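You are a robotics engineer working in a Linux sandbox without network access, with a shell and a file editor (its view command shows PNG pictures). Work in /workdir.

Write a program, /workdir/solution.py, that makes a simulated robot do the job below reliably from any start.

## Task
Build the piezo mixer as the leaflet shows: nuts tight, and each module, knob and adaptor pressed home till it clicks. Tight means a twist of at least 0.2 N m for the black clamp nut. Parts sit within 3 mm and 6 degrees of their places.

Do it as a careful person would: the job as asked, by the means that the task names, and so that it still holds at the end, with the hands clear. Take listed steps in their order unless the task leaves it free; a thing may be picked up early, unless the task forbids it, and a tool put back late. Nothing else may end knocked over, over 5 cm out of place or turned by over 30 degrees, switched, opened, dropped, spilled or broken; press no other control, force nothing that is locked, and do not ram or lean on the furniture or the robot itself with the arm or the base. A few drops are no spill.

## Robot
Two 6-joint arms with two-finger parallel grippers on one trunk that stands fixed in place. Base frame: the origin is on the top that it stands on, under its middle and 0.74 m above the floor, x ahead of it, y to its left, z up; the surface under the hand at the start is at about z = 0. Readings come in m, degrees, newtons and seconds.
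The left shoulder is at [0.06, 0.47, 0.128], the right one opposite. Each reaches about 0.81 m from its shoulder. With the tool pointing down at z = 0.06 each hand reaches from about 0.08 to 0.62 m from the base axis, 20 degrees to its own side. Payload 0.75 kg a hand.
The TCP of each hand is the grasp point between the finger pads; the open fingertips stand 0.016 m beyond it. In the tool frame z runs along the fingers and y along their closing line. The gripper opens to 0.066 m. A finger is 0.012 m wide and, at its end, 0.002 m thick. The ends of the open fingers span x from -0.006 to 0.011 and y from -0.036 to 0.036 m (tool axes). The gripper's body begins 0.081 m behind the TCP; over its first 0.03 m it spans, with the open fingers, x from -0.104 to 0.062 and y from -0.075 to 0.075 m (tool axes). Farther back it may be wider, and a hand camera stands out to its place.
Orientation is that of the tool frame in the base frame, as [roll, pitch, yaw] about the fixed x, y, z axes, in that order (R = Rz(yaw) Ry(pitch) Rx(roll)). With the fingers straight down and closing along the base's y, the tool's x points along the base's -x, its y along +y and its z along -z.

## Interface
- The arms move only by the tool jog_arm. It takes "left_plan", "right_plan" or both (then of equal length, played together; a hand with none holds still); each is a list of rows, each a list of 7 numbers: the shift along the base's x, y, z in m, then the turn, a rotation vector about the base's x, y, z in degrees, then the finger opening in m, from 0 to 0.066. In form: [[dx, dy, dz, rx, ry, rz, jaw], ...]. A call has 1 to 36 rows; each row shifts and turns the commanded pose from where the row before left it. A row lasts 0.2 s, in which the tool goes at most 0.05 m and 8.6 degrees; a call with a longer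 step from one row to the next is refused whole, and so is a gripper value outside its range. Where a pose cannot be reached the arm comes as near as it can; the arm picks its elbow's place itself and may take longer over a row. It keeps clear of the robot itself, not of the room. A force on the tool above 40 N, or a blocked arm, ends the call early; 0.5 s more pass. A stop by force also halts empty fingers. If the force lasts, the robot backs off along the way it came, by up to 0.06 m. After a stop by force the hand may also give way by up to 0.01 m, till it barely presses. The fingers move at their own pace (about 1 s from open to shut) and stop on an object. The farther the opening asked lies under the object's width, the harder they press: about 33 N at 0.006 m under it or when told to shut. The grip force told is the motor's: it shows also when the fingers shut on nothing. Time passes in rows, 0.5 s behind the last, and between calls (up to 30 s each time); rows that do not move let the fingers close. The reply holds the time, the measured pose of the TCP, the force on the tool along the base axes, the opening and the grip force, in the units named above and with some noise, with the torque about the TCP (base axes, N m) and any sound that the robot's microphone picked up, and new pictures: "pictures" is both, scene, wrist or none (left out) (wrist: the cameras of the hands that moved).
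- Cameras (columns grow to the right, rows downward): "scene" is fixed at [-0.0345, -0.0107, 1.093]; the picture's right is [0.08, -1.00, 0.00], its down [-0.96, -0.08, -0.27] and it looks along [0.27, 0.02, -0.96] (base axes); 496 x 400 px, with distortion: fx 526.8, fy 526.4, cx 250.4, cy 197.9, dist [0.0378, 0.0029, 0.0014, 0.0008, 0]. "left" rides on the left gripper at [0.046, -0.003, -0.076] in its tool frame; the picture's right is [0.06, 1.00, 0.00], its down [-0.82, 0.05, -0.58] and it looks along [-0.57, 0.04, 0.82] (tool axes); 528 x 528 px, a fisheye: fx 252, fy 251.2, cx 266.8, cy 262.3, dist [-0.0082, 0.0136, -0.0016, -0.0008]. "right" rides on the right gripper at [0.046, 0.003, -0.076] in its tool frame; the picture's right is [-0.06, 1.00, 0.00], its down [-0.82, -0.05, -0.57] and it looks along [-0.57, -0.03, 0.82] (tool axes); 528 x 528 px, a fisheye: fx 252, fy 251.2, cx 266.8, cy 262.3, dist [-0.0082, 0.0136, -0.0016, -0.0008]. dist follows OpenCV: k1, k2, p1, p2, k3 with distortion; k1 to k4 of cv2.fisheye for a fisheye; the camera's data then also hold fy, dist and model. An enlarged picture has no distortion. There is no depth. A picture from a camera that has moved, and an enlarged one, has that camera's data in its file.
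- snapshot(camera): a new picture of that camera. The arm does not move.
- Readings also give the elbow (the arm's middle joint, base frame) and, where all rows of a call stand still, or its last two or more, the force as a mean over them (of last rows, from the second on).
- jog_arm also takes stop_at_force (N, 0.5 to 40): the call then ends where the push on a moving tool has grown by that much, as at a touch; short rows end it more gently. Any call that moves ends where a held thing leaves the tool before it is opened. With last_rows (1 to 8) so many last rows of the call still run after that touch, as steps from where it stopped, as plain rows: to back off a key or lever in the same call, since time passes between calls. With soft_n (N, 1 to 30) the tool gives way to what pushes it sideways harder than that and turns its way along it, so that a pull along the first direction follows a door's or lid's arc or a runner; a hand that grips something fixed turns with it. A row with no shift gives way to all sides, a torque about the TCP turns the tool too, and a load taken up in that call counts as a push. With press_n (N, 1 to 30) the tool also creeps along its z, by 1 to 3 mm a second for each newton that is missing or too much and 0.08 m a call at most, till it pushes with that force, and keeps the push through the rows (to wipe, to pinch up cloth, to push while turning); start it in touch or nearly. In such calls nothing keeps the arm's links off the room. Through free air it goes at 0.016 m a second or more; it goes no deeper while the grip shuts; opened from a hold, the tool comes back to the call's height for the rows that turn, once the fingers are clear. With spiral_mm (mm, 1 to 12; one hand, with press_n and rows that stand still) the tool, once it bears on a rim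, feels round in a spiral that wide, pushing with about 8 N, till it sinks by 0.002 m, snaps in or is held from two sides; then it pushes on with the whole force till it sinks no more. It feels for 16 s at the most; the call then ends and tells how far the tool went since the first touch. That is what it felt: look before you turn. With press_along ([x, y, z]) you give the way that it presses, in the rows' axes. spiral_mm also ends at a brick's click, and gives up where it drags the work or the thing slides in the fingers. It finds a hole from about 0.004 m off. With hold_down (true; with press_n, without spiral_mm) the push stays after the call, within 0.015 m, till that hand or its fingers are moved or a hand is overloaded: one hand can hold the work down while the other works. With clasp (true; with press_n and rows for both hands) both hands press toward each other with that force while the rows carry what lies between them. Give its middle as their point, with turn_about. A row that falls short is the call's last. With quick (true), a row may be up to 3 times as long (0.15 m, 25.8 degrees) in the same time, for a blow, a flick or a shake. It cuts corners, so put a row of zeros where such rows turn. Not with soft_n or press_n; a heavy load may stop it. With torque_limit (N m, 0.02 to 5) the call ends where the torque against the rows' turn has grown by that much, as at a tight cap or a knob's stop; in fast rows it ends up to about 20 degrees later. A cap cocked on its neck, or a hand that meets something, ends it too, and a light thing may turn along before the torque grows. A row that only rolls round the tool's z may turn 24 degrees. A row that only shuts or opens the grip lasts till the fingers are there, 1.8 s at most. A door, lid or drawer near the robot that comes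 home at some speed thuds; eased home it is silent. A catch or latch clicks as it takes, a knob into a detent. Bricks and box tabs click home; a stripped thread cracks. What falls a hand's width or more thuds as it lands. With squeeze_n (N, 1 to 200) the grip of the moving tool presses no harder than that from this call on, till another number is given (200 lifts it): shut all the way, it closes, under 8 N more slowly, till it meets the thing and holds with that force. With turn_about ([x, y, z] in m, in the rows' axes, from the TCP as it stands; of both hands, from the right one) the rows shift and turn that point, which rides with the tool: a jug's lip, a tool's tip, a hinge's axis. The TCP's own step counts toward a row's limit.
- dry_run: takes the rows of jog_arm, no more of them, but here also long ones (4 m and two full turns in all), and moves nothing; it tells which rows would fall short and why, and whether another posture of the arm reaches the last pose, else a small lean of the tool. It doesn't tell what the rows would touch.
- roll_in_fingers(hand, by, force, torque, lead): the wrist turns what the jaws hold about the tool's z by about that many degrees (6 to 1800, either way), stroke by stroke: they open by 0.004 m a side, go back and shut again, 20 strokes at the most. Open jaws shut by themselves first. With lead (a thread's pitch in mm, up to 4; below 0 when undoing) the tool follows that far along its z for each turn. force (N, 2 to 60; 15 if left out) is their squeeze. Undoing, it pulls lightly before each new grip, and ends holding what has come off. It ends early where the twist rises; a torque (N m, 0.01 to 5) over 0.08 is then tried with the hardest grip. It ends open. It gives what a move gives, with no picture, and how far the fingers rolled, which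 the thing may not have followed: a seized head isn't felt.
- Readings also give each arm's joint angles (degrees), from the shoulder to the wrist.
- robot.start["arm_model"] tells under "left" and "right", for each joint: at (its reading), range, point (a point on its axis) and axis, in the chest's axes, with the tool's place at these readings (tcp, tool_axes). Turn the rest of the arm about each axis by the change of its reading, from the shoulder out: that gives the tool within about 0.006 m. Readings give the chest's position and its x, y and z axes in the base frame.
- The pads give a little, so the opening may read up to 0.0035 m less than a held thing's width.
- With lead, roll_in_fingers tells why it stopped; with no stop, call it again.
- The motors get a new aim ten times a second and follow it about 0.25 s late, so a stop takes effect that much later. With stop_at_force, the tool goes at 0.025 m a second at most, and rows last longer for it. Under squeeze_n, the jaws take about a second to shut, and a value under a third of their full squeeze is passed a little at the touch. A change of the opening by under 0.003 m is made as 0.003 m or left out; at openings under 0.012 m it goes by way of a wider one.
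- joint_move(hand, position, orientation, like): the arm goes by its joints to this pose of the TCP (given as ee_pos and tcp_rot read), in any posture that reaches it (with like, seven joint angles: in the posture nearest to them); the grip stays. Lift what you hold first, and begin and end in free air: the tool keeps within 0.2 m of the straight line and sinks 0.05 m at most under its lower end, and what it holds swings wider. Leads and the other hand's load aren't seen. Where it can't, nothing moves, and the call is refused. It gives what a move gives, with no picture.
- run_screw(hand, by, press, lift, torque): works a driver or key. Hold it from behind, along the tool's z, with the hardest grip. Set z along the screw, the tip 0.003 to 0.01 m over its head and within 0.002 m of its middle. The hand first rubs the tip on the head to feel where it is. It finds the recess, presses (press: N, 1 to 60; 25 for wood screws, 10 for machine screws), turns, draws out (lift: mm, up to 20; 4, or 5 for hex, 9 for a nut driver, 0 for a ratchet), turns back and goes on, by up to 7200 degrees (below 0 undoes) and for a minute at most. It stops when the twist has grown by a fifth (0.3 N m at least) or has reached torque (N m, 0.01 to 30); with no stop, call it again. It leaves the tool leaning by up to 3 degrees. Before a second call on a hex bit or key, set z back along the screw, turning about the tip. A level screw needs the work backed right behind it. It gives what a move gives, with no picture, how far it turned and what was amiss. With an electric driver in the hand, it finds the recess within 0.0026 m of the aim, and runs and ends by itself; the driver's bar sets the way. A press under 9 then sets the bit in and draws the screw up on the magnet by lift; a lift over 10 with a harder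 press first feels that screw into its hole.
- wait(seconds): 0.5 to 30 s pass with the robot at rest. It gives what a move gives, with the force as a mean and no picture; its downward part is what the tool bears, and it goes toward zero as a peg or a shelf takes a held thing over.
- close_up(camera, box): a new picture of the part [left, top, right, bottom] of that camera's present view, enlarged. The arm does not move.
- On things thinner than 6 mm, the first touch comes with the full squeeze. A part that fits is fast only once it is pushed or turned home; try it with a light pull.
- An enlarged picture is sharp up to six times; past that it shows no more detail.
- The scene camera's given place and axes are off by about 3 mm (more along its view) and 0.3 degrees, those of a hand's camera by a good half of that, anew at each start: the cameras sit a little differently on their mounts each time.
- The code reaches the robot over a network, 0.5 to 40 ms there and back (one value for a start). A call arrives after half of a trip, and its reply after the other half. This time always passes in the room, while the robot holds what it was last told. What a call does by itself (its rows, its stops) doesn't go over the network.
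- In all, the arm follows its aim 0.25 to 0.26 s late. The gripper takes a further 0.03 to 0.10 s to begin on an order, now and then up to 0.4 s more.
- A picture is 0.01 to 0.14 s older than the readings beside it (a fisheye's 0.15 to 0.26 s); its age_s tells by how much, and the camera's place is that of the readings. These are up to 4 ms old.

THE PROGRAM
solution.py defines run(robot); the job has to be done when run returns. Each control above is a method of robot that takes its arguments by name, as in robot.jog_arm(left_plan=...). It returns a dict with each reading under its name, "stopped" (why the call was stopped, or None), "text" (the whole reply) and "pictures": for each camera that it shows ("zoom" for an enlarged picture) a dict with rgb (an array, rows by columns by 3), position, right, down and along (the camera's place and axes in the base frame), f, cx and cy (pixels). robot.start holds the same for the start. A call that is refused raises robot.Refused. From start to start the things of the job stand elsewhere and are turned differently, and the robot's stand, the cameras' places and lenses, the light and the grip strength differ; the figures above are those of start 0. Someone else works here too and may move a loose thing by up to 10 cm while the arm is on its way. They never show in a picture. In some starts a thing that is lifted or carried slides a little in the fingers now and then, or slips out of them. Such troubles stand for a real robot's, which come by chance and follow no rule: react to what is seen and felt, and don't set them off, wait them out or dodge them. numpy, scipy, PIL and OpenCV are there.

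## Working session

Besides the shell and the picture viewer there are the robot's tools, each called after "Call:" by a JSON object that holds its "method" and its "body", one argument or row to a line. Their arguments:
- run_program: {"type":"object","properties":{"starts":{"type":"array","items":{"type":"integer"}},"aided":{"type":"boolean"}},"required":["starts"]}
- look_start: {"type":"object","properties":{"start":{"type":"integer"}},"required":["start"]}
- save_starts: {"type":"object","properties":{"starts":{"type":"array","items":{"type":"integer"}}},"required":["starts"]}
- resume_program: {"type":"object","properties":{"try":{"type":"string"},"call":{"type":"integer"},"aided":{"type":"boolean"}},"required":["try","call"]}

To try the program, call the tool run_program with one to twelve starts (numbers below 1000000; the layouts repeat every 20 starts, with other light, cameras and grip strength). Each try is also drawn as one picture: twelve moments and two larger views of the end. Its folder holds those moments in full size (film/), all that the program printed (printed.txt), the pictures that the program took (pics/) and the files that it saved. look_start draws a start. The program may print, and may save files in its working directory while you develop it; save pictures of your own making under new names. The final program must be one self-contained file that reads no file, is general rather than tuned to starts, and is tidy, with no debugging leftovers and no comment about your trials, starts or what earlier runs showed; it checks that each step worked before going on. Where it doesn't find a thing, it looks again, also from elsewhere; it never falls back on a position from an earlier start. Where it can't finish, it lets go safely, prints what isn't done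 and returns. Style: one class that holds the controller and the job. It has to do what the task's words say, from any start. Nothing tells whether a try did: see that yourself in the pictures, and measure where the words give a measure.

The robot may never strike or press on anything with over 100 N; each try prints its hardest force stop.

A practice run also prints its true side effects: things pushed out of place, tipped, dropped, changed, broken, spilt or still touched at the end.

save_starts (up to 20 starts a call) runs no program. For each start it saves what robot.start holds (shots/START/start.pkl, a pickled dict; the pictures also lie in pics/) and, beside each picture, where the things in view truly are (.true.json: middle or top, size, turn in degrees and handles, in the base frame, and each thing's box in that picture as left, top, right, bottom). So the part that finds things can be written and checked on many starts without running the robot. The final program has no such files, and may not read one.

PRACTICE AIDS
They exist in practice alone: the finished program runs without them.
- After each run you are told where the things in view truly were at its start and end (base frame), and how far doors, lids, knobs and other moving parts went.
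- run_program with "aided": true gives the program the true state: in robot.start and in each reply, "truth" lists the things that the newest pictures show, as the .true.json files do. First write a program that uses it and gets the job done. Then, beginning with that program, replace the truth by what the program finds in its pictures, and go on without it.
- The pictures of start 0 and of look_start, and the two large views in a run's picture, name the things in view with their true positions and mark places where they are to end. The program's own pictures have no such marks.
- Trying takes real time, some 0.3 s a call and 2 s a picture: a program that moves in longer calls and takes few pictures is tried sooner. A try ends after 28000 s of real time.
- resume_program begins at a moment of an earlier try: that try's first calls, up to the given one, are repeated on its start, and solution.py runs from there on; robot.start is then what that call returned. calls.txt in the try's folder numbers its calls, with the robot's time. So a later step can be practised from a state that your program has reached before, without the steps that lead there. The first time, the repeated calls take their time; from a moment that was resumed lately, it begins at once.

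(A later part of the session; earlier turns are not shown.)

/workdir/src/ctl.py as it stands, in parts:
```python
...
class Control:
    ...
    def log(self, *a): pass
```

Call:
{"method": "run_program", "body": {
  "starts": [400,401,402,403,404,405,406,407,408,409,410,411],
  "aided": false
}}

```text
start 400: the program ran to its end; ended at 2704 s after 1143 calls; force stops 0; side effects: none; picture: runs/048_start400/film.png
truly, at the start (base frame, m): locking bar middle [0.448, 0.01, 0.021], turned -90.0 degrees; red module middle [0.399, 0.361, 0.023], turned 120.0 degrees; yellow module middle [0.371, -0.155, 0.032], turned -94.0 degrees; green module middle [0.383, 0.23, 0.025], turned -92.0 degrees; blue module middle [0.376, -0.214, 0.025], turned -83.0 degrees; white module middle [0.496, 0.285, 0.019], turned 0.0 degrees; red gain knob middle [0.137, 0.221, 0.009], turned -92.0 degrees; yellow gain knob middle [0.209, 0.254, 0.018], turned 142.0 degrees; green gain knob middle [0.25, -0.299, 0.018], turned 130.0 degrees; blue gain knob middle [0.312, 0.194, 0.018], turned -51.0 degrees; white master knob middle [0.253, -0.378, 0.009], turned -55.0 degrees; gold jack adaptor middle [0.199, 0.076, 0.041], turned -88.0 degrees; gold jack adaptor middle [0.199, 0.032, 0.041], turned -89.0 degrees; gold jack adaptor middle [0.199, -0.012, 0.041], turned -91.0 degrees; gold jack adaptor middle [0.199, -0.056, 0.041], turned -91.0 degrees; black clamp nut middle [0.532, -0.345, 0.007], turned 4.0 degrees
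truly, at the end (base frame, m): locking bar middle [0.379, 0.009, 0.055], turned -90.0 degrees; red module middle [0.344, 0.082, 0.042], turned -90.0 degrees; yellow module middle [0.344, 0.046, 0.042], turned -91.0 degrees; green module middle [0.344, 0.01, 0.042], turned -90.0 degrees; blue module middle [0.344, -0.026, 0.042], turned -90.0 degrees; white module middle [0.344, -0.062, 0.042], turned -90.0 degrees; red gain knob middle [0.318, 0.082, 0.059], turned 87.0 degrees; yellow gain knob middle [0.318, 0.046, 0.059], turned 103.0 degrees; green gain knob middle [0.318, 0.01, 0.059], turned 98.0 degrees; blue gain knob middle [0.318, -0.026, 0.059], turned -30.0 degrees; white master knob middle [0.318, -0.062, 0.059], turned -110.0 degrees; gold jack adaptor middle [0.269, 0.082, 0.052], turned -77.0 degrees; gold jack adaptor middle [0.269, 0.046, 0.052], turned -74.0 degrees; gold jack adaptor middle [0.269, -0.026, 0.052], turned -113.0 degrees; gold jack adaptor middle [0.27, 0.01, 0.052], turned -85.0 degrees; black clamp nut middle [0.379, 0.116, 0.068], turned 126.0 degrees
The mixer is built.

start 401: the program ran to its end; ended at 2293 s after 1009 calls; force stops 0; side effects: none; picture: runs/048_start401/film.png
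truly, at the start (base frame, m): locking bar middle [0.398, 0.01, 0.021], turned -90.0 degrees; red module middle [0.365, 0.334, 0.025], turned 104.0 degrees; yellow module middle [0.321, -0.155, 0.032], turned -94.0 degrees; green module middle [0.32, 0.245, 0.032], turned -88.0 degrees; blue module middle [0.321, -0.22, 0.032], turned -90.0 degrees; white module middle [0.342, 0.175, 0.025], turned -79.0 degrees; red gain knob middle [0.251, 0.202, 0.018], turned -157.0 degrees; yellow gain knob middle [0.265, 0.287, 0.018], turned 91.0 degrees; green gain knob middle [0.121, -0.194, 0.018], turned -93.0 degrees; blue gain knob middle [0.13, 0.275, 0.018], turned 21.0 degrees; white master knob middle [0.189, -0.202, 0.018], turned 99.0 degrees; gold jack adaptor middle [0.149, 0.076, 0.041], turned -88.0 degrees; gold jack adaptor middle [0.149, 0.032, 0.041], turned -89.0 degrees; gold jack adaptor middle [0.149, -0.012, 0.041], turned -91.0 degrees; gold jack adaptor middle [0.149, -0.056, 0.041], turned -91.0 degrees; black clamp nut middle [0.411, -0.274, 0.016], turned 110.0 degrees
truly, at the end (base frame, m): locking bar middle [0.33, 0.008, 0.055], turned 89.0 degrees; red module middle [0.295, 0.081, 0.042], turned -91.0 degrees; yellow module middle [0.295, 0.045, 0.042], turned -91.0 degrees; green module middle [0.294, 0.009, 0.042], turned -91.0 degrees; blue module middle [0.294, -0.027, 0.042], turned -91.0 degrees; white module middle [0.294, -0.063, 0.042], turned -91.0 degrees; red gain knob middle [0.27, 0.082, 0.059], turned -97.0 degrees; yellow gain knob middle [0.269, 0.046, 0.059], turned 159.0 degrees; green gain knob middle [0.269, 0.01, 0.059], turned -154.0 degrees; blue gain knob middle [0.269, -0.026, 0.059], turned -30.0 degrees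; white master knob middle [0.268, -0.063, 0.059], turned 108.0 degrees; gold jack adaptor middle [0.221, 0.082, 0.052], turned -83.0 degrees; gold jack adaptor middle [0.22, 0.046, 0.052], turned -94.0 degrees; gold jack adaptor middle [0.22, 0.01, 0.052], turned -82.0 degrees; gold jack adaptor middle [0.22, -0.026, 0.052], turned -77.0 degrees; black clamp nut middle [0.329, -0.097, 0.068], turned -170.0 degrees
Trying again: the locking bar did not go down on its studs.
The mixer is built.

start 402: the program ran to its end; ended at 2440 s after 1075 calls; force stops 0; side effects: none; picture: runs/048_start402/film.png
truly, at the start (base frame, m): locking bar middle [0.448, -0.04, 0.021], turned -90.0 degrees; red module middle [0.356, 0.331, 0.02], turned 72.0 degrees; yellow module middle [0.512, -0.373, 0.023], turned 9.0 degrees; green module middle [0.37, 0.195, 0.032], turned -88.0 degrees; blue module middle [0.42, -0.217, 0.025], turned 35.0 degrees; white module middle [0.463, 0.266, 0.025], turned 118.0 degrees; red gain knob middle [0.319, 0.119, 0.018], turned -34.0 degrees; yellow gain knob middle [0.192, 0.349, 0.009], turned -40.0 degrees; green gain knob middle [0.232, -0.366, 0.018], turned -14.0 degrees; blue gain knob middle [0.189, 0.204, 0.018], turned -179.0 degrees; white master knob middle [0.249, -0.326, 0.018], turned 81.0 degrees; gold jack adaptor middle [0.199, 0.026, 0.041], turned -88.0 degrees; gold jack adaptor middle [0.199, -0.018, 0.041], turned -89.0 degrees; gold jack adaptor middle [0.199, -0.062, 0.041], turned -91.0 degrees; gold jack adaptor middle [0.199, -0.106, 0.041], turned -91.0 degrees; black clamp nut middle [0.555, -0.305, 0.007], turned -86.0 degrees
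truly, at the end (base frame, m): locking bar middle [0.378, -0.042, 0.055], turned -91.0 degrees; red module middle [0.344, 0.031, 0.042], turned -91.0 degrees; yellow module middle [0.343, -0.005, 0.042], turned -92.0 degrees; green module middle [0.342, -0.041, 0.042], turned -90.0 degrees; blue module middle [0.342, -0.077, 0.042], turned -91.0 degrees; white module middle [0.341, -0.113, 0.042], turned -91.0 degrees; red gain knob middle [0.318, 0.031, 0.059], turned 1.0 degrees; yellow gain knob middle [0.318, -0.005, 0.059], turned -4.0 degrees; green gain knob middle [0.317, -0.041, 0.059], turned 12.0 degrees; blue gain knob middle [0.316, -0.077, 0.059], turned -35.0 degrees; white master knob middle [0.315, -0.113, 0.059], turned 114.0 degrees; gold jack adaptor middle [0.269, 0.032, 0.052], turned -78.0 degrees; gold jack adaptor middle [0.268, -0.004, 0.052], turned -70.0 degrees; gold jack adaptor middle [0.268, -0.04, 0.052], turned -78.0 degrees; gold jack adaptor middle [0.267, -0.076, 0.052], turned -85.0 degrees; black clamp nut middle [0.38, 0.064, 0.068], turned -49.0 degrees
The mixer is built.

start 403: the program ran to its end; ended at 2359 s after 1022 calls; force stops 0; side effects: none; picture: runs/048_start403/film.png
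truly, at the start (base frame, m): locking bar middle [0.498, -0.04, 0.021], turned -90.0 degrees; red module middle [0.461, 0.283, 0.025], turned 43.0 degrees; yellow module middle [0.421, -0.205, 0.032], turned -94.0 degrees; green module middle [0.42, 0.195, 0.032], turned -88.0 degrees; blue module middle [0.491, -0.313, 0.025], turned -67.0 degrees; white module middle [0.42, 0.13, 0.032], turned -86.0 degrees; red gain knob middle [0.298, 0.141, 0.018], turned 58.0 degrees; yellow gain knob middle [0.161, 0.232, 0.009], turned -79.0 degrees; green gain knob middle [0.26, -0.438, 0.009], turned 114.0 degrees; blue gain knob middle [0.274, 0.259, 0.018], turned 125.0 degrees; white master knob middle [0.257, -0.308, 0.018], turned 118.0 degrees; gold jack adaptor middle [0.249, 0.026, 0.041], turned -88.0 degrees; gold jack adaptor middle [0.249, -0.018, 0.041], turned -89.0 degrees; gold jack adaptor middle [0.249, -0.062, 0.041], turned -91.0 degrees; gold jack adaptor middle [0.249, -0.106, 0.041], turned -91.0 degrees; black clamp nut middle [0.51, -0.217, 0.016], turned -16.0 degrees
truly, at the end (base frame, m): locking bar middle [0.428, -0.046, 0.055], turned -92.0 degrees; red module middle [0.394, 0.028, 0.042], turned -92.0 degrees; yellow module middle [0.393, -0.007, 0.042], turned -93.0 degrees; green module middle [0.392, -0.043, 0.042], turned -92.0 degrees; blue module middle [0.39, -0.079, 0.042], turned -92.0 degrees; white module middle [0.389, -0.115, 0.042], turned -92.0 degrees; red gain knob middle [0.369, 0.029, 0.059], turned 108.0 degrees; yellow gain knob middle [0.368, -0.006, 0.059], turned 149.0 degrees; green gain knob middle [0.366, -0.042, 0.059], turned 86.0 degrees; blue gain knob middle [0.365, -0.078, 0.059], turned 140.0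 degrees; white master knob middle [0.364, -0.115, 0.059], turned 79.0 degrees; gold jack adaptor middle [0.32, 0.031, 0.052], turned -78.0 degrees; gold jack adaptor middle [0.319, -0.005, 0.052], turned -91.0 degrees; gold jack adaptor middle [0.316, -0.077, 0.052], turned -103.0 degrees; gold jack adaptor middle [0.317, -0.041, 0.052], turned -82.0 degrees; black clamp nut middle [0.431, 0.061, 0.068], turned -145.0 degrees
Trying again: the knob is not where it had been.
The mixer is built.

start 404: the program ran to its end; ended at 2462 s after 1092 calls; force stops 0; side effects: none; picture: runs/048_start404/film.png
truly, at the start (base frame, m): locking bar middle [0.448, -0.04, 0.021], turned -90.0 degrees; red module middle [0.427, 0.324, 0.016], turned 80.0 degrees; yellow module middle [0.37, -0.205, 0.032], turned -94.0 degrees; green module middle [0.37, 0.195, 0.032], turned -88.0 degrees; blue module middle [0.371, -0.27, 0.032], turned -90.0 degrees; white module middle [0.37, 0.13, 0.032], turned -86.0 degrees; red gain knob middle [0.255, 0.356, 0.009], turned 178.0 degrees; yellow gain knob middle [0.31, 0.324, 0.009], turned -54.0 degrees; green gain knob middle [0.192, -0.232, 0.018], turned -42.0 degrees; blue gain knob middle [0.221, 0.262, 0.018], turned 10.0 degrees; white master knob middle [0.335, -0.313, 0.018], turned 120.0 degrees; gold jack adaptor middle [0.199, 0.026, 0.041], turned -88.0 degrees; gold jack adaptor middle [0.199, -0.018, 0.041], turned -89.0 degrees; gold jack adaptor middle [0.199, -0.062, 0.041], turned -91.0 degrees; gold jack adaptor middle [0.199, -0.106, 0.041], turned -91.0 degrees; black clamp nut middle [0.427, -0.344, 0.016], turned 58.0 degrees
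truly, at the end (base frame, m): locking bar middle [0.379, -0.04, 0.055], turned -90.0 degrees; red module middle [0.343, 0.031, 0.042], turned -91.0 degrees; yellow module middle [0.343, -0.005, 0.042], turned -90.0 degrees; green module middle [0.343, -0.041, 0.042], turned -90.0 degrees; blue module middle [0.343, -0.077, 0.042], turned -91.0 degrees; white module middle [0.343, -0.113, 0.042], turned -90.0 degrees; red gain knob middle [0.318, 0.032, 0.059], turned 171.0 degrees; yellow gain knob middle [0.318, -0.005, 0.059], turned -5.0 degrees; green gain knob middle [0.317, -0.041, 0.059], turned -99.0 degrees; blue gain knob middle [0.317, -0.076, 0.059], turned 110.0 degrees; white master knob middle [0.317, -0.112, 0.059], turned 118.0 degrees; gold jack adaptor middle [0.269, 0.032, 0.052], turned -79.0 degrees; gold jack adaptor middle [0.269, -0.004, 0.052], turned -92.0 degrees; gold jack adaptor middle [0.268, -0.076, 0.052], turned -103.0 degrees; gold jack adaptor middle [0.268, -0.04, 0.052], turned -99.0 degrees; black clamp nut middle [0.378, -0.147, 0.068], turned 109.0 degrees
The mixer is built.

start 405: the program ran to its end; ended at 2775 s after 1202 calls; force stops 0; side effects: none; picture: runs/048_start405/film.png
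truly, at the start (base frame, m): locking bar middle [0.448, -0.04, 0.021], turned -90.0 degrees; red module middle [0.379, 0.239, 0.025], turned 12.0 degrees; yellow module middle [0.407, -0.237, 0.025], turned 161.0 degrees; green module middle [0.485, 0.223, 0.023], turned -32.0 degrees; blue module middle [0.448, -0.407, 0.021], turned -147.0 degrees; white module middle [0.367, 0.144, 0.025], turned -73.0 degrees; red gain knob middle [0.187, 0.284, 0.018], turned -80.0 degrees; yellow gain knob middle [0.293, 0.195, 0.018], turned 92.0 degrees; green gain knob middle [0.191, -0.29, 0.018], turned -150.0 degrees; blue gain knob middle [0.223, 0.356, 0.009], turned 110.0 degrees; white master knob middle [0.225, -0.247, 0.018], turned -31.0 degrees; gold jack adaptor middle [0.199, 0.026, 0.041], turned -88.0 degrees; gold jack adaptor middle [0.199, -0.018, 0.041], turned -89.0 degrees; gold jack adaptor middle [0.199, -0.062, 0.041], turned -91.0 degrees; gold jack adaptor middle [0.199, -0.106, 0.041], turned -91.0 degrees; black clamp nut middle [0.484, -0.289, 0.009], turned -47.0 degrees
truly, at the end (base frame, m): locking bar middle [0.376, -0.04, 0.055], turned -90.0 degrees; red module middle [0.34, 0.031, 0.042], turned -91.0 degrees; yellow module middle [0.34, -0.005, 0.042], turned -90.0 degrees; green module middle [0.34, -0.041, 0.042], turned -90.0 degrees; blue module middle [0.34, -0.077, 0.042], turned -90.0 degrees; white module middle [0.339, -0.113, 0.042], turned -90.0 degrees; red gain knob middle [0.315, 0.032, 0.059], turned -53.0 degrees; yellow gain knob middle [0.315, -0.005, 0.059], turned 128.0 degrees; green gain knob middle [0.314, -0.041, 0.059], turned -48.0 degrees; blue gain knob middle [0.314, -0.077, 0.059], turned 58.0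 degrees; white master knob middle [0.314, -0.113, 0.059], turned -66.0 degrees; gold jack adaptor middle [0.266, 0.032, 0.052], turned -77.0 degrees; gold jack adaptor middle [0.265, -0.004, 0.052], turned -79.0 degrees; gold jack adaptor middle [0.265, -0.04, 0.052], turned -83.0 degrees; gold jack adaptor middle [0.265, -0.076, 0.052], turned -99.0 degrees; black clamp nut middle [0.376, 0.065, 0.068], turned 126.0 degrees
The mixer is built.

start 406: the program ran to its end; ended at 2408 s after 1057 calls; force stops 0; side effects: none; picture: runs/048_start406/film.png
truly, at the start (base frame, m): locking bar middle [0.498, 0.01, 0.021], turned -90.0 degrees; red module middle [0.491, 0.307, 0.025], turned -91.0 degrees; yellow module middle [0.435, -0.225, 0.025], turned 171.0 degrees; green module middle [0.443, 0.388, 0.016], turned -58.0 degrees; blue module middle [0.541, -0.316, 0.023], turned 55.0 degrees; white module middle [0.42, 0.18, 0.032], turned -86.0 degrees; red gain knob middle [0.217, 0.22, 0.018], turned 61.0 degrees; yellow gain knob middle [0.25, 0.341, 0.018], turned -91.0 degrees; green gain knob middle [0.4, -0.378, 0.009], turned 14.0 degrees; blue gain knob middle [0.3, 0.256, 0.018], turned 29.0 degrees; white master knob middle [0.275, -0.226, 0.018], turned -79.0 degrees; gold jack adaptor middle [0.249, 0.076, 0.041], turned -88.0 degrees; gold jack adaptor middle [0.249, 0.032, 0.041], turned -89.0 degrees; gold jack adaptor middle [0.249, -0.012, 0.041], turned -91.0 degrees; gold jack adaptor middle [0.249, -0.056, 0.041], turned -91.0 degrees; black clamp nut middle [0.444, -0.34, 0.009], turned -75.0 degrees
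truly, at the end (base frame, m): locking bar middle [0.429, 0.008, 0.055], turned -91.0 degrees; red module middle [0.395, 0.081, 0.042], turned -91.0 degrees; yellow module middle [0.395, 0.045, 0.042], turned -91.0 degrees; green module middle [0.394, 0.009, 0.042], turned -91.0 degrees; blue module middle [0.393, -0.027, 0.042], turned -91.0 degrees; white module middle [0.393, -0.063, 0.042], turned -91.0 degrees; red gain knob middle [0.37, 0.081, 0.059], turned 106.0 degrees; yellow gain knob middle [0.369, 0.045, 0.059], turned -146.0 degrees; green gain knob middle [0.369, 0.009, 0.059], turned -58.0 degrees; blue gain knob middle [0.368, -0.027, 0.059], turned 45.0 degrees; white master knob middle [0.367, -0.063, 0.059], turned -56.0 degrees; gold jack adaptor middle [0.321, 0.082, 0.052], turned -70.0 degrees; gold jack adaptor middle [0.32, 0.046, 0.052], turned -83.0 degrees; gold jack adaptor middle [0.32, 0.01, 0.052], turned -86.0 degrees; gold jack adaptor middle [0.319, -0.026, 0.052], turned -100.0 degrees; black clamp nut middle [0.428, -0.097, 0.068], turned -146.0 degrees
The mixer is built.

start 407: the program ran to its end; ended at 2377 s after 1041 calls; force stops 0; side effects: none; picture: runs/048_start407/film.png
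truly, at the start (base frame, m): locking bar middle [0.498, 0.01, 0.021], turned -90.0 degrees; red module middle [0.47, 0.401, 0.016], turned 98.0 degrees; yellow module middle [0.421, -0.155, 0.032], turned -94.0 degrees; green module middle [0.523, 0.271, 0.025], turned -103.0 degrees; blue module middle [0.421, -0.22, 0.032], turned -90.0 degrees; white module middle [0.42, 0.18, 0.032], turned -86.0 degrees; red gain knob middle [0.058, 0.112, 0.009], turned -84.0 degrees; yellow gain knob middle [0.256, 0.217, 0.018], turned 136.0 degrees; green gain knob middle [0.328, -0.145, 0.018], turned -71.0 degrees; blue gain knob middle [0.307, 0.385, 0.009], turned -22.0 degrees; white master knob middle [0.404, -0.411, 0.009], turned -154.0 degrees; gold jack adaptor middle [0.249, 0.076, 0.041], turned -88.0 degrees; gold jack adaptor middle [0.249, 0.032, 0.041], turned -89.0 degrees; gold jack adaptor middle [0.249, -0.012, 0.041], turned -91.0 degrees; gold jack adaptor middle [0.249, -0.056, 0.041], turned -91.0 degrees; black clamp nut middle [0.468, -0.338, 0.011], turned -82.0 degrees
truly, at the end (base frame, m): locking bar middle [0.426, 0.011, 0.055], turned -89.0 degrees; red module middle [0.389, 0.083, 0.042], turned -89.0 degrees; yellow module middle [0.389, 0.047, 0.042], turned -89.0 degrees; green module middle [0.39, 0.011, 0.042], turned -89.0 degrees; blue module middle [0.39, -0.025, 0.042], turned -88.0 degrees; white module middle [0.391, -0.061, 0.042], turned -89.0 degrees; red gain knob middle [0.363, 0.082, 0.059], turned -29.0 degrees; yellow gain knob middle [0.364, 0.047, 0.059], turned -144.0 degrees; green gain knob middle [0.364, 0.01, 0.059], turned -163.0 degrees; blue gain knob middle [0.365, -0.026, 0.059], turned -10.0 degrees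; white master knob middle [0.365, -0.062, 0.059], turned -151.0 degrees; gold jack adaptor middle [0.314, 0.082, 0.052], turned -77.0 degrees; gold jack adaptor middle [0.315, 0.046, 0.052], turned -67.0 degrees; gold jack adaptor middle [0.315, 0.01, 0.052], turned -69.0 degrees; gold jack adaptor middle [0.316, -0.026, 0.052], turned -83.0 degrees; black clamp nut middle [0.424, 0.117, 0.068], turned 52.0 degrees
Trying again: the clamp nut is not where it had been.
The mixer is built.

start 408: the program ran to its end; ended at 2748 s after 1172 calls; force stops 0; side effects: none; picture: runs/048_start408/film.png
truly, at the start (base frame, m): locking bar middle [0.448, -0.04, 0.021], turned -90.0 degrees; red module middle [0.359, 0.357, 0.016], turned 116.0 degrees; yellow module middle [0.401, -0.252, 0.025], turned -145.0 degrees; green module middle [0.396, 0.189, 0.025], turned -79.0 degrees; blue module middle [0.441, -0.413, 0.021], turned -169.0 degrees; white module middle [0.449, 0.263, 0.025], turned -67.0 degrees; red gain knob middle [0.278, 0.314, 0.009], turned 175.0 degrees; yellow gain knob middle [0.1, 0.245, 0.009], turned -44.0 degrees; green gain knob middle [0.258, -0.224, 0.018], turned 74.0 degrees; blue gain knob middle [0.205, 0.166, 0.018], turned 160.0 degrees; white master knob middle [0.195, -0.23, 0.018], turned 85.0 degrees; gold jack adaptor middle [0.199, 0.026, 0.041], turned -88.0 degrees; gold jack adaptor middle [0.199, -0.018, 0.041], turned -89.0 degrees; gold jack adaptor middle [0.199, -0.062, 0.041], turned -91.0 degrees; gold jack adaptor middle [0.199, -0.106, 0.041], turned -91.0 degrees; black clamp nut middle [0.357, -0.389, 0.009], turned -152.0 degrees
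truly, at the end (base frame, m): locking bar middle [0.378, -0.043, 0.055], turned -91.0 degrees; red module middle [0.345, 0.03, 0.042], turned -91.0 degrees; yellow module middle [0.344, -0.006, 0.042], turned -91.0 degrees; green module middle [0.343, -0.042, 0.042], turned -91.0 degrees; blue module middle [0.343, -0.078, 0.042], turned -91.0 degrees; white module middle [0.342, -0.114, 0.042], turned -91.0 degrees; red gain knob middle [0.319, 0.031, 0.059], turned -33.0 degrees; yellow gain knob middle [0.319, -0.005, 0.059], turned 9.0 degrees; green gain knob middle [0.318, -0.042, 0.059], turned 36.0 degrees; blue gain knob middle [0.317, -0.077, 0.059], turned -51.0 degrees; white master knob middle [0.316, -0.113, 0.059], turned 79.0 degrees; gold jack adaptor middle [0.27, 0.032, 0.052], turned -72.0 degrees; gold jack adaptor middle [0.27, -0.004, 0.052], turned -84.0 degrees; gold jack adaptor middle [0.268, -0.076, 0.052], turned -100.0 degrees; gold jack adaptor middle [0.269, -0.04, 0.052], turned -108.0 degrees; black clamp nut middle [0.381, 0.063, 0.068], turned -101.0 degrees
Trying again: the right hand has no free way.
Trying again: the module is not where it had been.
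The mixer is built.

start 409: the program ran to its end; ended at 2263 s after 996 calls; force stops 0; side effects: none; picture: runs/048_start409/film.png
truly, at the start (base frame, m): locking bar middle [0.448, -0.04, 0.021], turned -90.0 degrees; red module middle [0.37, 0.26, 0.032], turned -86.0 degrees; yellow module middle [0.414, -0.243, 0.025], turned -4.0 degrees; green module middle [0.37, 0.195, 0.032], turned -88.0 degrees; blue module middle [0.377, -0.417, 0.016], turned 42.0 degrees; white module middle [0.413, 0.33, 0.016], turned -74.0 degrees; red gain knob middle [0.206, 0.174, 0.018], turned -174.0 degrees; yellow gain knob middle [0.33, 0.118, 0.018], turned -134.0 degrees; green gain knob middle [0.259, -0.422, 0.009], turned -134.0 degrees; blue gain knob middle [0.207, 0.356, 0.009], turned 169.0 degrees; white master knob middle [0.232, -0.269, 0.018], turned -166.0 degrees; gold jack adaptor middle [0.199, 0.026, 0.041], turned -88.0 degrees; gold jack adaptor middle [0.199, -0.018, 0.041], turned -89.0 degrees; gold jack adaptor middle [0.199, -0.062, 0.041], turned -91.0 degrees; gold jack adaptor middle [0.199, -0.106, 0.041], turned -91.0 degrees; black clamp nut middle [0.359, -0.216, 0.016], turned 42.0 degrees
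truly, at the end (base frame, m): locking bar middle [0.375, -0.046, 0.055], turned -93.0 degrees; red module middle [0.342, 0.027, 0.042], turned -93.0 degrees; yellow module middle [0.341, -0.009, 0.042], turned -93.0 degrees; green module middle [0.339, -0.045, 0.042], turned -92.0 degrees; blue module middle [0.337, -0.081, 0.042], turned -93.0 degrees; white module middle [0.336, -0.116, 0.042], turned -93.0 degrees; red gain knob middle [0.317, 0.029, 0.059], turned 173.0 degrees; yellow gain knob middle [0.315, -0.007, 0.059], turned 99.0 degrees; green gain knob middle [0.313, -0.044, 0.059], turned -131.0 degrees; blue gain knob middle [0.312, -0.079, 0.059], turned 8.0 degrees; white master knob middle [0.31, -0.115, 0.059], turned -172.0 degrees; gold jack adaptor middle [0.268, 0.031, 0.052], turned -74.0 degrees; gold jack adaptor middle [0.266, -0.005, 0.052], turned -72.0 degrees; gold jack adaptor middle [0.263, -0.077, 0.052], turned -100.0 degrees; gold jack adaptor middle [0.265, -0.041, 0.052], turned -100.0 degrees; black clamp nut middle [0.369, -0.152, 0.068], turned -18.0 degrees
Trying again: the module is not where it had been.
The mixer is built.

start 410: the program ran to its end; ended at 2313 s after 998 calls; force stops 0; side effects: none; picture: runs/048_start410/film.png
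truly, at the start (base frame, m): locking bar middle [0.398, 0.01, 0.021], turned -90.0 degrees; red module middle [0.312, 0.323, 0.025], turned -143.0 degrees; yellow module middle [0.32, -0.155, 0.032], turned -94.0 degrees; green module middle [0.32, 0.245, 0.032], turned -88.0 degrees; blue module middle [0.322, -0.291, 0.025], turned -13.0 degrees; white module middle [0.32, 0.18, 0.032], turned -86.0 degrees; red gain knob middle [0.148, 0.214, 0.018], turned 74.0 degrees; yellow gain knob middle [0.201, 0.229, 0.018], turned -77.0 degrees; green gain knob middle [0.186, -0.374, 0.009], turned 71.0 degrees; blue gain knob middle [0.05, 0.225, 0.009], turned 110.0 degrees; white master knob middle [0.234, -0.27, 0.018], turned -114.0 degrees; gold jack adaptor middle [0.149, 0.076, 0.041], turned -88.0 degrees; gold jack adaptor middle [0.149, 0.032, 0.041], turned -89.0 degrees; gold jack adaptor middle [0.149, -0.012, 0.041], turned -91.0 degrees; gold jack adaptor middle [0.149, -0.056, 0.041], turned -91.0 degrees; black clamp nut middle [0.408, -0.325, 0.016], turned 78.0 degrees
truly, at the end (base frame, m): locking bar middle [0.33, 0.01, 0.055], turned -89.0 degrees; red module middle [0.294, 0.083, 0.042], turned -90.0 degrees; yellow module middle [0.294, 0.047, 0.042], turned -89.0 degrees; green module middle [0.294, 0.011, 0.042], turned -89.0 degrees; blue module middle [0.294, -0.025, 0.042], turned -89.0 degrees; white module middle [0.295, -0.061, 0.042], turned -89.0 degrees; red gain knob middle [0.268, 0.082, 0.059], turned -18.0 degrees; yellow gain knob middle [0.269, 0.046, 0.059], turned -84.0 degrees; green gain knob middle [0.269, 0.01, 0.059], turned 72.0 degrees; blue gain knob middle [0.269, -0.026, 0.059], turned -173.0 degrees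; white master knob middle [0.269, -0.062, 0.059], turned -57.0 degrees; gold jack adaptor middle [0.219, 0.082, 0.052], turned -83.0 degrees; gold jack adaptor middle [0.219, 0.046, 0.052], turned -76.0 degrees; gold jack adaptor middle [0.22, -0.026, 0.052], turned -77.0 degrees; gold jack adaptor middle [0.22, 0.01, 0.052], turned -77.0 degrees; black clamp nut middle [0.33, -0.095, 0.068], turned 139.0 degrees
Trying again: the knob is not where it had been.
The mixer is built.

start 411: the program ran to its end; ended at 2378 s after 1038 calls; force stops 0; side effects: none; picture: runs/048_start411/film.png
truly, at the start (base frame, m): locking bar middle [0.448, -0.04, 0.021], turned -90.0 degrees; red module middle [0.381, 0.323, 0.022], turned 37.0 degrees; yellow module middle [0.371, -0.205, 0.032], turned -94.0 degrees; green module middle [0.37, 0.195, 0.032], turned -88.0 degrees; blue module middle [0.415, -0.417, 0.016], turned 38.0 degrees; white module middle [0.37, 0.13, 0.032], turned -86.0 degrees; red gain knob middle [0.206, 0.261, 0.018], turned -23.0 degrees; yellow gain knob middle [0.312, 0.295, 0.018], turned 138.0 degrees; green gain knob middle [0.181, -0.247, 0.018], turned 26.0 degrees; blue gain knob middle [0.174, 0.192, 0.018], turned -18.0 degrees; white master knob middle [0.277, -0.321, 0.018], turned 31.0 degrees; gold jack adaptor middle [0.199, 0.026, 0.041], turned -88.0 degrees; gold jack adaptor middle [0.199, -0.018, 0.041], turned -89.0 degrees; gold jack adaptor middle [0.199, -0.062, 0.041], turned -91.0 degrees; gold jack adaptor middle [0.199, -0.106, 0.041], turned -91.0 degrees; black clamp nut middle [0.5, -0.322, 0.007], turned 127.0 degrees
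truly, at the end (base frame, m): locking bar middle [0.38, -0.04, 0.055], turned -90.0 degrees; red module middle [0.344, 0.032, 0.042], turned -90.0 degrees; yellow module middle [0.344, -0.004, 0.042], turned -90.0 degrees; green module middle [0.344, -0.04, 0.042], turned -90.0 degrees; blue module middle [0.344, -0.076, 0.042], turned -90.0 degrees; white module middle [0.344, -0.112, 0.042], turned -90.0 degrees; red gain knob middle [0.319, 0.032, 0.059], turned -9.0 degrees; yellow gain knob middle [0.319, -0.004, 0.059], turned -142.0 degrees; green gain knob middle [0.319, -0.04, 0.059], turned 116.0 degrees; blue gain knob middle [0.319, -0.076, 0.059], turned 149.0 degrees; white master knob middle [0.319, -0.112, 0.059], turned 16.0 degrees; gold jack adaptor middle [0.27, 0.032, 0.052], turned -102.0 degrees; gold jack adaptor middle [0.27, -0.004, 0.052], turned -102.0 degrees; gold jack adaptor middle [0.27, -0.076, 0.052], turned -110.0 degrees; gold jack adaptor middle [0.27, -0.04, 0.052], turned -105.0 degrees; black clamp nut middle [0.38, -0.146, 0.068], turned 165.0 degrees
The mixer is built.
```

```bash
cd /workdir && cat tmp/endm.py && python tmp/endm.py 048 && ls runs/048_start400 runs/048_start400/film | head -40
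```

```text
import sys,glob,cv2,numpy as np
ims=[]
for d in sorted(glob.glob('/workdir/runs/'+sys.argv[1]+'_*')):
    f=sorted(glob.glob(d+'/film/*.png'))[-1]
    im=cv2.imread(f); h,w=im.shape[:2]
    # locate the console by its saturated red/yellow/green cluster
    hsv=cv2.cvtColor(im,cv2.COLOR_BGR2HSV)
    m=((hsv[...,1]>170)&(hsv[...,2]>90)&((hsv[...,0]<8)|((hsv[...,0]>22)&(hsv[...,0]<80)))).astype(np.float32)
    m=cv2.GaussianBlur(m,(0,0),12); y,x=np.unravel_index(m.argmax(),m.shape)
    r=70; x=int(np.clip(x,r,w-r)); y=int(np.clip(y+8,r,h-r))
    c=cv2.resize(im[y-r:y+r,x-r:x+r],(350,350),interpolation=cv2.INTER_CUBIC)
    cv2.putText(c,d.split('start')[-1],(4,18),0,0.6,(0,255,255),2); ims.append(c)
while len(ims)%4: ims.append(np.zeros_like(ims[0]))
cv2.imwrite('/workdir/tmp/m.png',np.vstack([np.hstack(ims[i:i+4]) for i in range(0,len(ims),4)]))
print(im.shape)
(400, 640, 3)
runs/048_start400:
calls.txt
film
film.png
pics
printed.txt
solution.py

runs/048_start400/film:
00_0s.png
01_73s.png
02_129s.png
03_243s.png
04_392s.png
05_620s.png
06_907s.png
07_1119s.png
08_1380s.png
09_1792s.png
10_2206s.png
11_2704s.png
```

View /workdir/tmp/m.png

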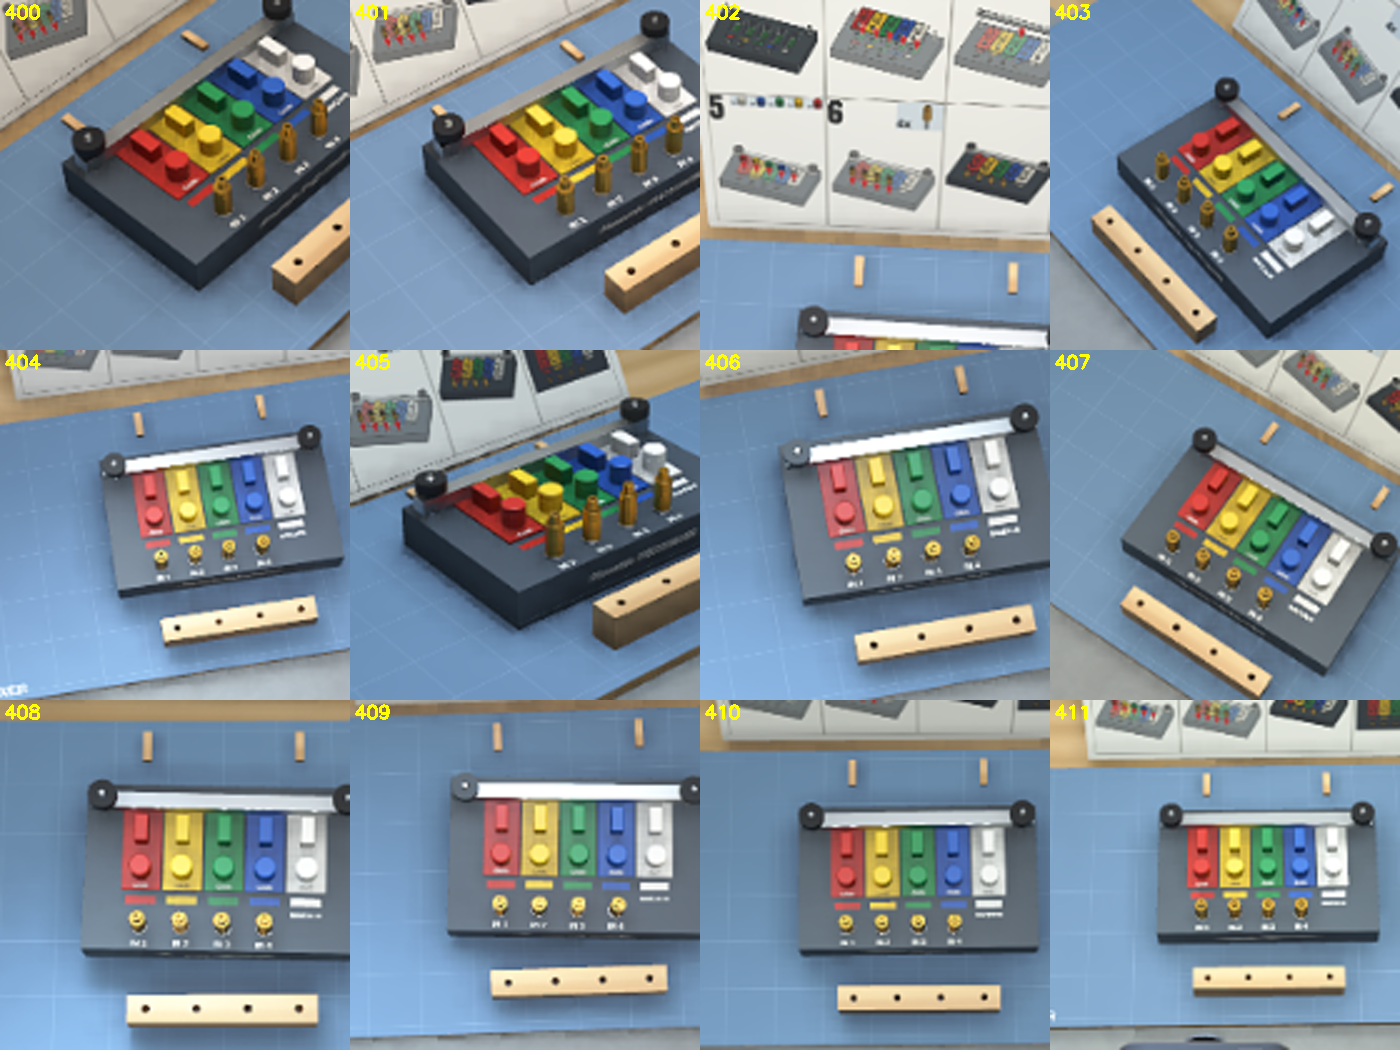

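```bash
cd /workdir && head -c 900 runs/048_start402/calls.txt; echo; for d in runs/048_*; do echo $d $(grep -c "snap\|click" $d/calls.txt) $(grep -c "torque grew" $d/calls.txt); done; grep -m3 "snap\b\|heard" runs/048_start402/calls.txt | cut -c1-400; python - <<'EOF'
import cv2,glob
f=sorted(glob.glob('/workdir/runs/048_start402/film/*.png'))[-1]
im=cv2.imread(f); cv2.imwrite('/workdir/tmp/m.png',cv2.resize(im,None,fx=1.8,fy=1.8,interpolation=cv2.INTER_CUBIC))
EOF
```

```text
1 7.8 s jog_arm
2 11.1 s jog_arm
3 15.6 s jog_arm
4 15.6 s snapshot
5 19.4 s jog_arm
6 19.4 s close_up
7 25.1 s jog_arm
8 25.1 s close_up
9 30.2 s jog_arm
10 30.2 s close_up
11 38.4 s jog_arm
12 40.3 s jog_arm
13 40.3 s close_up
14 48.5 s jog_arm
15 55.8 s jog_arm
16 55.8 s close_up
17 64.1 s jog_arm
18 70.0 s jog_arm
19 70.0 s close_up
20 77.4 s jog_arm
21 77.5 s snapshot
22 82.6 s jog_arm
23 82.6 s snapshot
24 89.0 s jog_arm
25 89.0 s snapshot
26 96.2 s jog_arm
27 103.9 s jog_arm
28 108.5 s jog_arm
29 108.5 s snapshot
30 112.7 s jog_arm
31 112.7 s close_up
32 121.0 s jog_arm
33 122.9 s jog_arm
34 123.0 s close_up
35 131.4 s jog_arm
36 132.2 s jog_arm
37 132.2 s close_up
38 140.7 s jog_arm
39 143.4 s jog_arm
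40 143.4 s close_up
41 151.9 s jog_arm
42 159.6 s jog_arm
43 161.0 s jog_arm
44 161.0 s close_up
45 169.4 s jog_arm
46 175.8 s jog_arm
47 175.8 s close_up
48 182.5 s jog_arm
49 182.
runs/048_start400 8 0
runs/048_start401 8 0
runs/048_start402 8 0
runs/048_start403 9 0
runs/048_start404 11 0
runs/048_start405 11 0
runs/048_start406 8 0
runs/048_start407 9 0
runs/048_start408 9 0
runs/048_start409 9 0
runs/048_start410 9 0
runs/048_start411 8 0
```

View /workdir/tmp/m.png

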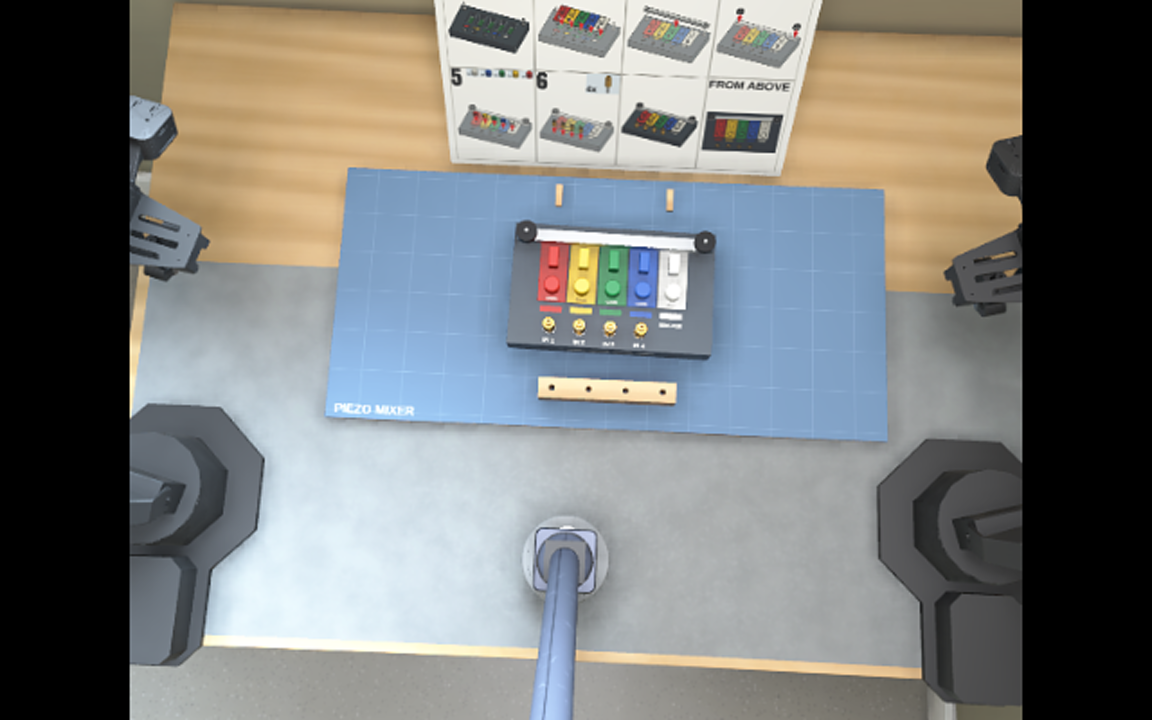

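```bash
cd /workdir && cat > tmp/twstat.py <<'EOF'
import re,glob,numpy as np
free=[];peaks=[];noclick=[]
for f in sorted(glob.glob('runs/04[67]_*/log.txt')):
    L=open(f).read().split('\n'); cur=[]; kind=None; fast=None
    for i,l in enumerate(L):
        m=re.match(r'\[\d+\] move (.*?) (left|right) w',l)
        if m: kind=m.group(1).split()[-1]
        m=re.match(r'\[\d+\] stroke (True|False) (-?\d+) (\S+)',l)
        if m and m.group(1)=='False': free.append(float(m.group(3)))
        m=re.match(r'\[\d+\] twist (\S+)',l)
        if m: cur.append(float(m.group(1)))
        if re.match(r'\[\d+\] home',l):
            if kind=='nut': peaks.append((f.split('/')[1][-3:],sorted(cur)[-3:],len(cur))); cur=[]
            fast=l.strip().endswith('True')
        if re.match(r'\[\d+\] pressed',l): fast=l.strip().endswith('True')
        if re.match(r'\[\d+\] seated',l) and kind in('module','knob','adaptor') and not fast:
            nxt=L[i+1]
            if not nxt.startswith('Trying') and ' top ' not in nxt: noclick.append((f,l[:120],nxt[:60]))
print('free',len(free),np.percentile(free,[0,5,50,95,100]))
for p in peaks: print(p,end='; ')
print(); print(len(noclick)); [print(x) for x in noclick]
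EOF
python tmp/twstat.py; grep -h "twist\|stroke" runs/047_start372/log.txt | cut -c1-110 | head -40
```

```text
free 288 [-0.04   -0.0065  0.03    0.07    0.1   ]
('360', [0.29, 0.42], 2); ('360', [0.38, 0.47], 2); ('361', [0.23, 0.31, 0.39], 3); ('361', [0.23, 0.31, 0.33], 3); ('362', [0.27, 0.36], 2); ('362', [0.27, 0.37], 2); ('363', [0.31, 0.46], 2); ('363', [0.14, 0.28, 0.34], 3); ('364', [0.31, 0.31], 2); ('364', [0.3, 0.41], 2); ('365', [0.3, 0.37], 2); ('365', [0.24, 0.29, 0.44], 5); ('366', [0.13, 0.29, 0.39], 3); ('366', [0.26, 0.27, 0.35], 3); ('367', [0.22, 0.26, 0.42], 3); ('367', [0.29, 0.35], 2); ('368', [0.2, 0.33, 0.38], 3); ('368', [0.28, 0.42], 2); ('369', [0.31, 0.38], 2); ('369', [0.34, 0.45], 2); ('370', [0.22, 0.36, 0.36], 5); ('370', [0.22, 0.42], 2); ('371', [0.33, 0.42], 2); ('371', [0.33, 0.38], 2); ('372', [0.22, 0.28, 0.44], 3); ('372', [0.31, 0.36], 2); ('373', [0.23, 0.28, 0.34], 3); ('373', [0.37, 0.39], 2); ('374', [0.35, 0.46], 2); ('374', [0.18, 0.28, 0.36], 3); ('375', [0.18, 0.29, 0.39], 3); ('375', [0.28, 0.31, 0.39], 4); ('376', [0.29, 0.36], 2); ('376', [0.32, 0.37], 2); ('377', [0.3, 0.3, 0.4], 9); ('377', [0.28, 0.34], 2); ('378', [0.2, 0.32, 0.39], 4); ('378', [0.25, 0.36], 2); ('379', [0.32, 0.4], 2); ('379', [0.35, 0.42], 2); ('382', [0.24, 0.34, 0.36], 6); ('382', [0.22, 0.32, 0.41], 4); ('383', [0.24, 0.31, 0.45], 3); ('383', [0.27, 0.38], 2); ('387', [0.33, 0.36], 2); ('387', [0.31, 0.36], 2); ('394', [0.18, 0.31, 0.35], 3); ('394', [0.25, 0.32, 0.34], 4); 
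0
[495] stroke False 160 0.0 F [-0.3  0.7  2.7] gap 24.3
[505] stroke False 160 0.05 F [ 0.4  2.  -0.1] gap 24.8
[514] stroke False 160 0.08 F [-2.  -2.  -0.5] gap 24.3
[524] stroke False 160 0.01 F [-2.2 -0.6  0.1] gap 24.8
[534] stroke False 160 0.07 F [-0.7  0.5 -0.6] gap 24.6
[542] stroke False 160 0.03 F [-2.  -1.   1.1] gap 24.3
[551] stroke True 105 -0.22 F [-1.7 -1.7  0.6] gap 24.8
[561] twist 0.22 F [0.1 2.3 0.5] gap 24.4
[562] twist 0.28 F [-1.5  1.2  0.9] gap 24.1
[563] twist 0.44 F [ 1.5  1.7 -0.4] gap 24.1
[629] stroke False 160 0.02 F [-1.3  1.7 -0.3] gap 24.5
[637] stroke False 160 0.08 F [-2.5  3.8  3.5] gap 24.3
[647] stroke False 160 0.0 F [-1.6  2.8  4.7] gap 24.8
[655] stroke False 160 0.04 F [ 1.9 -1.7  1.4] gap 24.2
[665] stroke False 160 0.0 F [ 2.5 -3.5  2.9] gap 24.4
[675] stroke False 160 0.01 F [ 1.6  0.7 -1. ] gap 24.8
[685] stroke True 100 -0.16 F [-1.7  1.8  1.2] gap 24.1
[694] twist 0.31 F [-0.3 -1.6  2. ] gap 24.7
[695] twist 0.36 F [ 2.4 -2.6  5.1] gap 24.8
```

```bash
cd /workdir && cat t_slip.py && ls -d runs/041_* runs/042_* && cat tmp/stub.py && grep -n "LIFT\b\|APPROACH\b\|SPARES" src/arm.py | head; python - <<'EOF'
import glob,cv2,numpy as np
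ims=[]
for d in sorted(glob.glob('/workdir/runs/042_*'))+['/workdir/runs/038_start218']:
    f=sorted(glob.glob(d+'/film/*.png'))[-1]
    im=cv2.imread(f)[0:300,120:520].copy()
    cv2.putText(im,d.split('start')[-1],(4,18),0,0.6,(0,255,255),2); ims.append(im)
while len(ims)%4: ims.append(np.zeros_like(ims[0]))
cv2.imwrite('/workdir/tmp/m.png',np.vstack([np.hstack(ims[i:i+4]) for i in range(0,len(ims),4)]))
EOF
```

```text
from t_run import *
import job
ST=int(os.getcwd().split('start')[-1]) if 'start' in os.getcwd() else 0
class S(D):
    kind=None; drops=1
    def step(s,kind):
        if kind is not s.kind: return
        if kind is ADAPTOR and not hasattr(s,'rng'):
            for k in ('IN 3','IN 4'): s.unfilled['adaptor'].pop(k)
            for p in [p for p in s.parts if p.kind is ADAPTOR][:0]: s.lose(p)
        if not hasattr(s,'rng'): s.rng=np.random.default_rng(ST); s.todo=s.drops
        super().step(kind)
    def check_hold(s,arm):
        if s.todo:
            s.todo-=1; part=arm.held
            if part.kind is ADAPTOR:   # the others are taken as used up
                s.unfilled['adaptor']=dict(ADAPTOR.seats)
            d=s.rng.normal(0,18,3)*(1,1,0); tw=s.rng.normal(0,1,3)*((3,14,6) if part.kind is BAR else (10,10,0))
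            s.glide(arm,pose(arm.pose[:3,3]+d,pose(turn=tw)[:3,:3]@arm.pose[:3,:3]),6)
            arm.held=None; s.attempt=None; s.set_jaw(arm,OPEN); s.lose(part); print('DROP',d,tw)
            raise Setback('test drop')
        return super().check_hold(arm)
_run=run
def run(robot):
    S.kind=BAR
    _run(robot,S)
runs/041_start221
runs/041_start223
runs/041_start224
runs/041_start229
runs/041_start230
runs/041_start232
runs/041_start234
runs/041_start237
runs/042_start221
runs/042_start223
runs/042_start224
runs/042_start229
runs/042_start230
runs/042_start232
runs/042_start234
runs/042_start237
import sys; sys.path.insert(0,'/workdir')
from t_run import *
D.stop_after=None; Tap.calls=1800; Tap.secs=4400
9:OPEN, SPARES = 66.0, (14, 10, 7)                          # the jaws' widest, and their play around a part
11:APPROACH, LIFT = 45.0, 50.0                               # a part is neared along the fingers and lifted straight up
119:    least = np.min([slack(arm, t) for t in (tools, tools @ pose(-APPROACH * Z), pose(LIFT * Z) @ tools)], axis=0)
```

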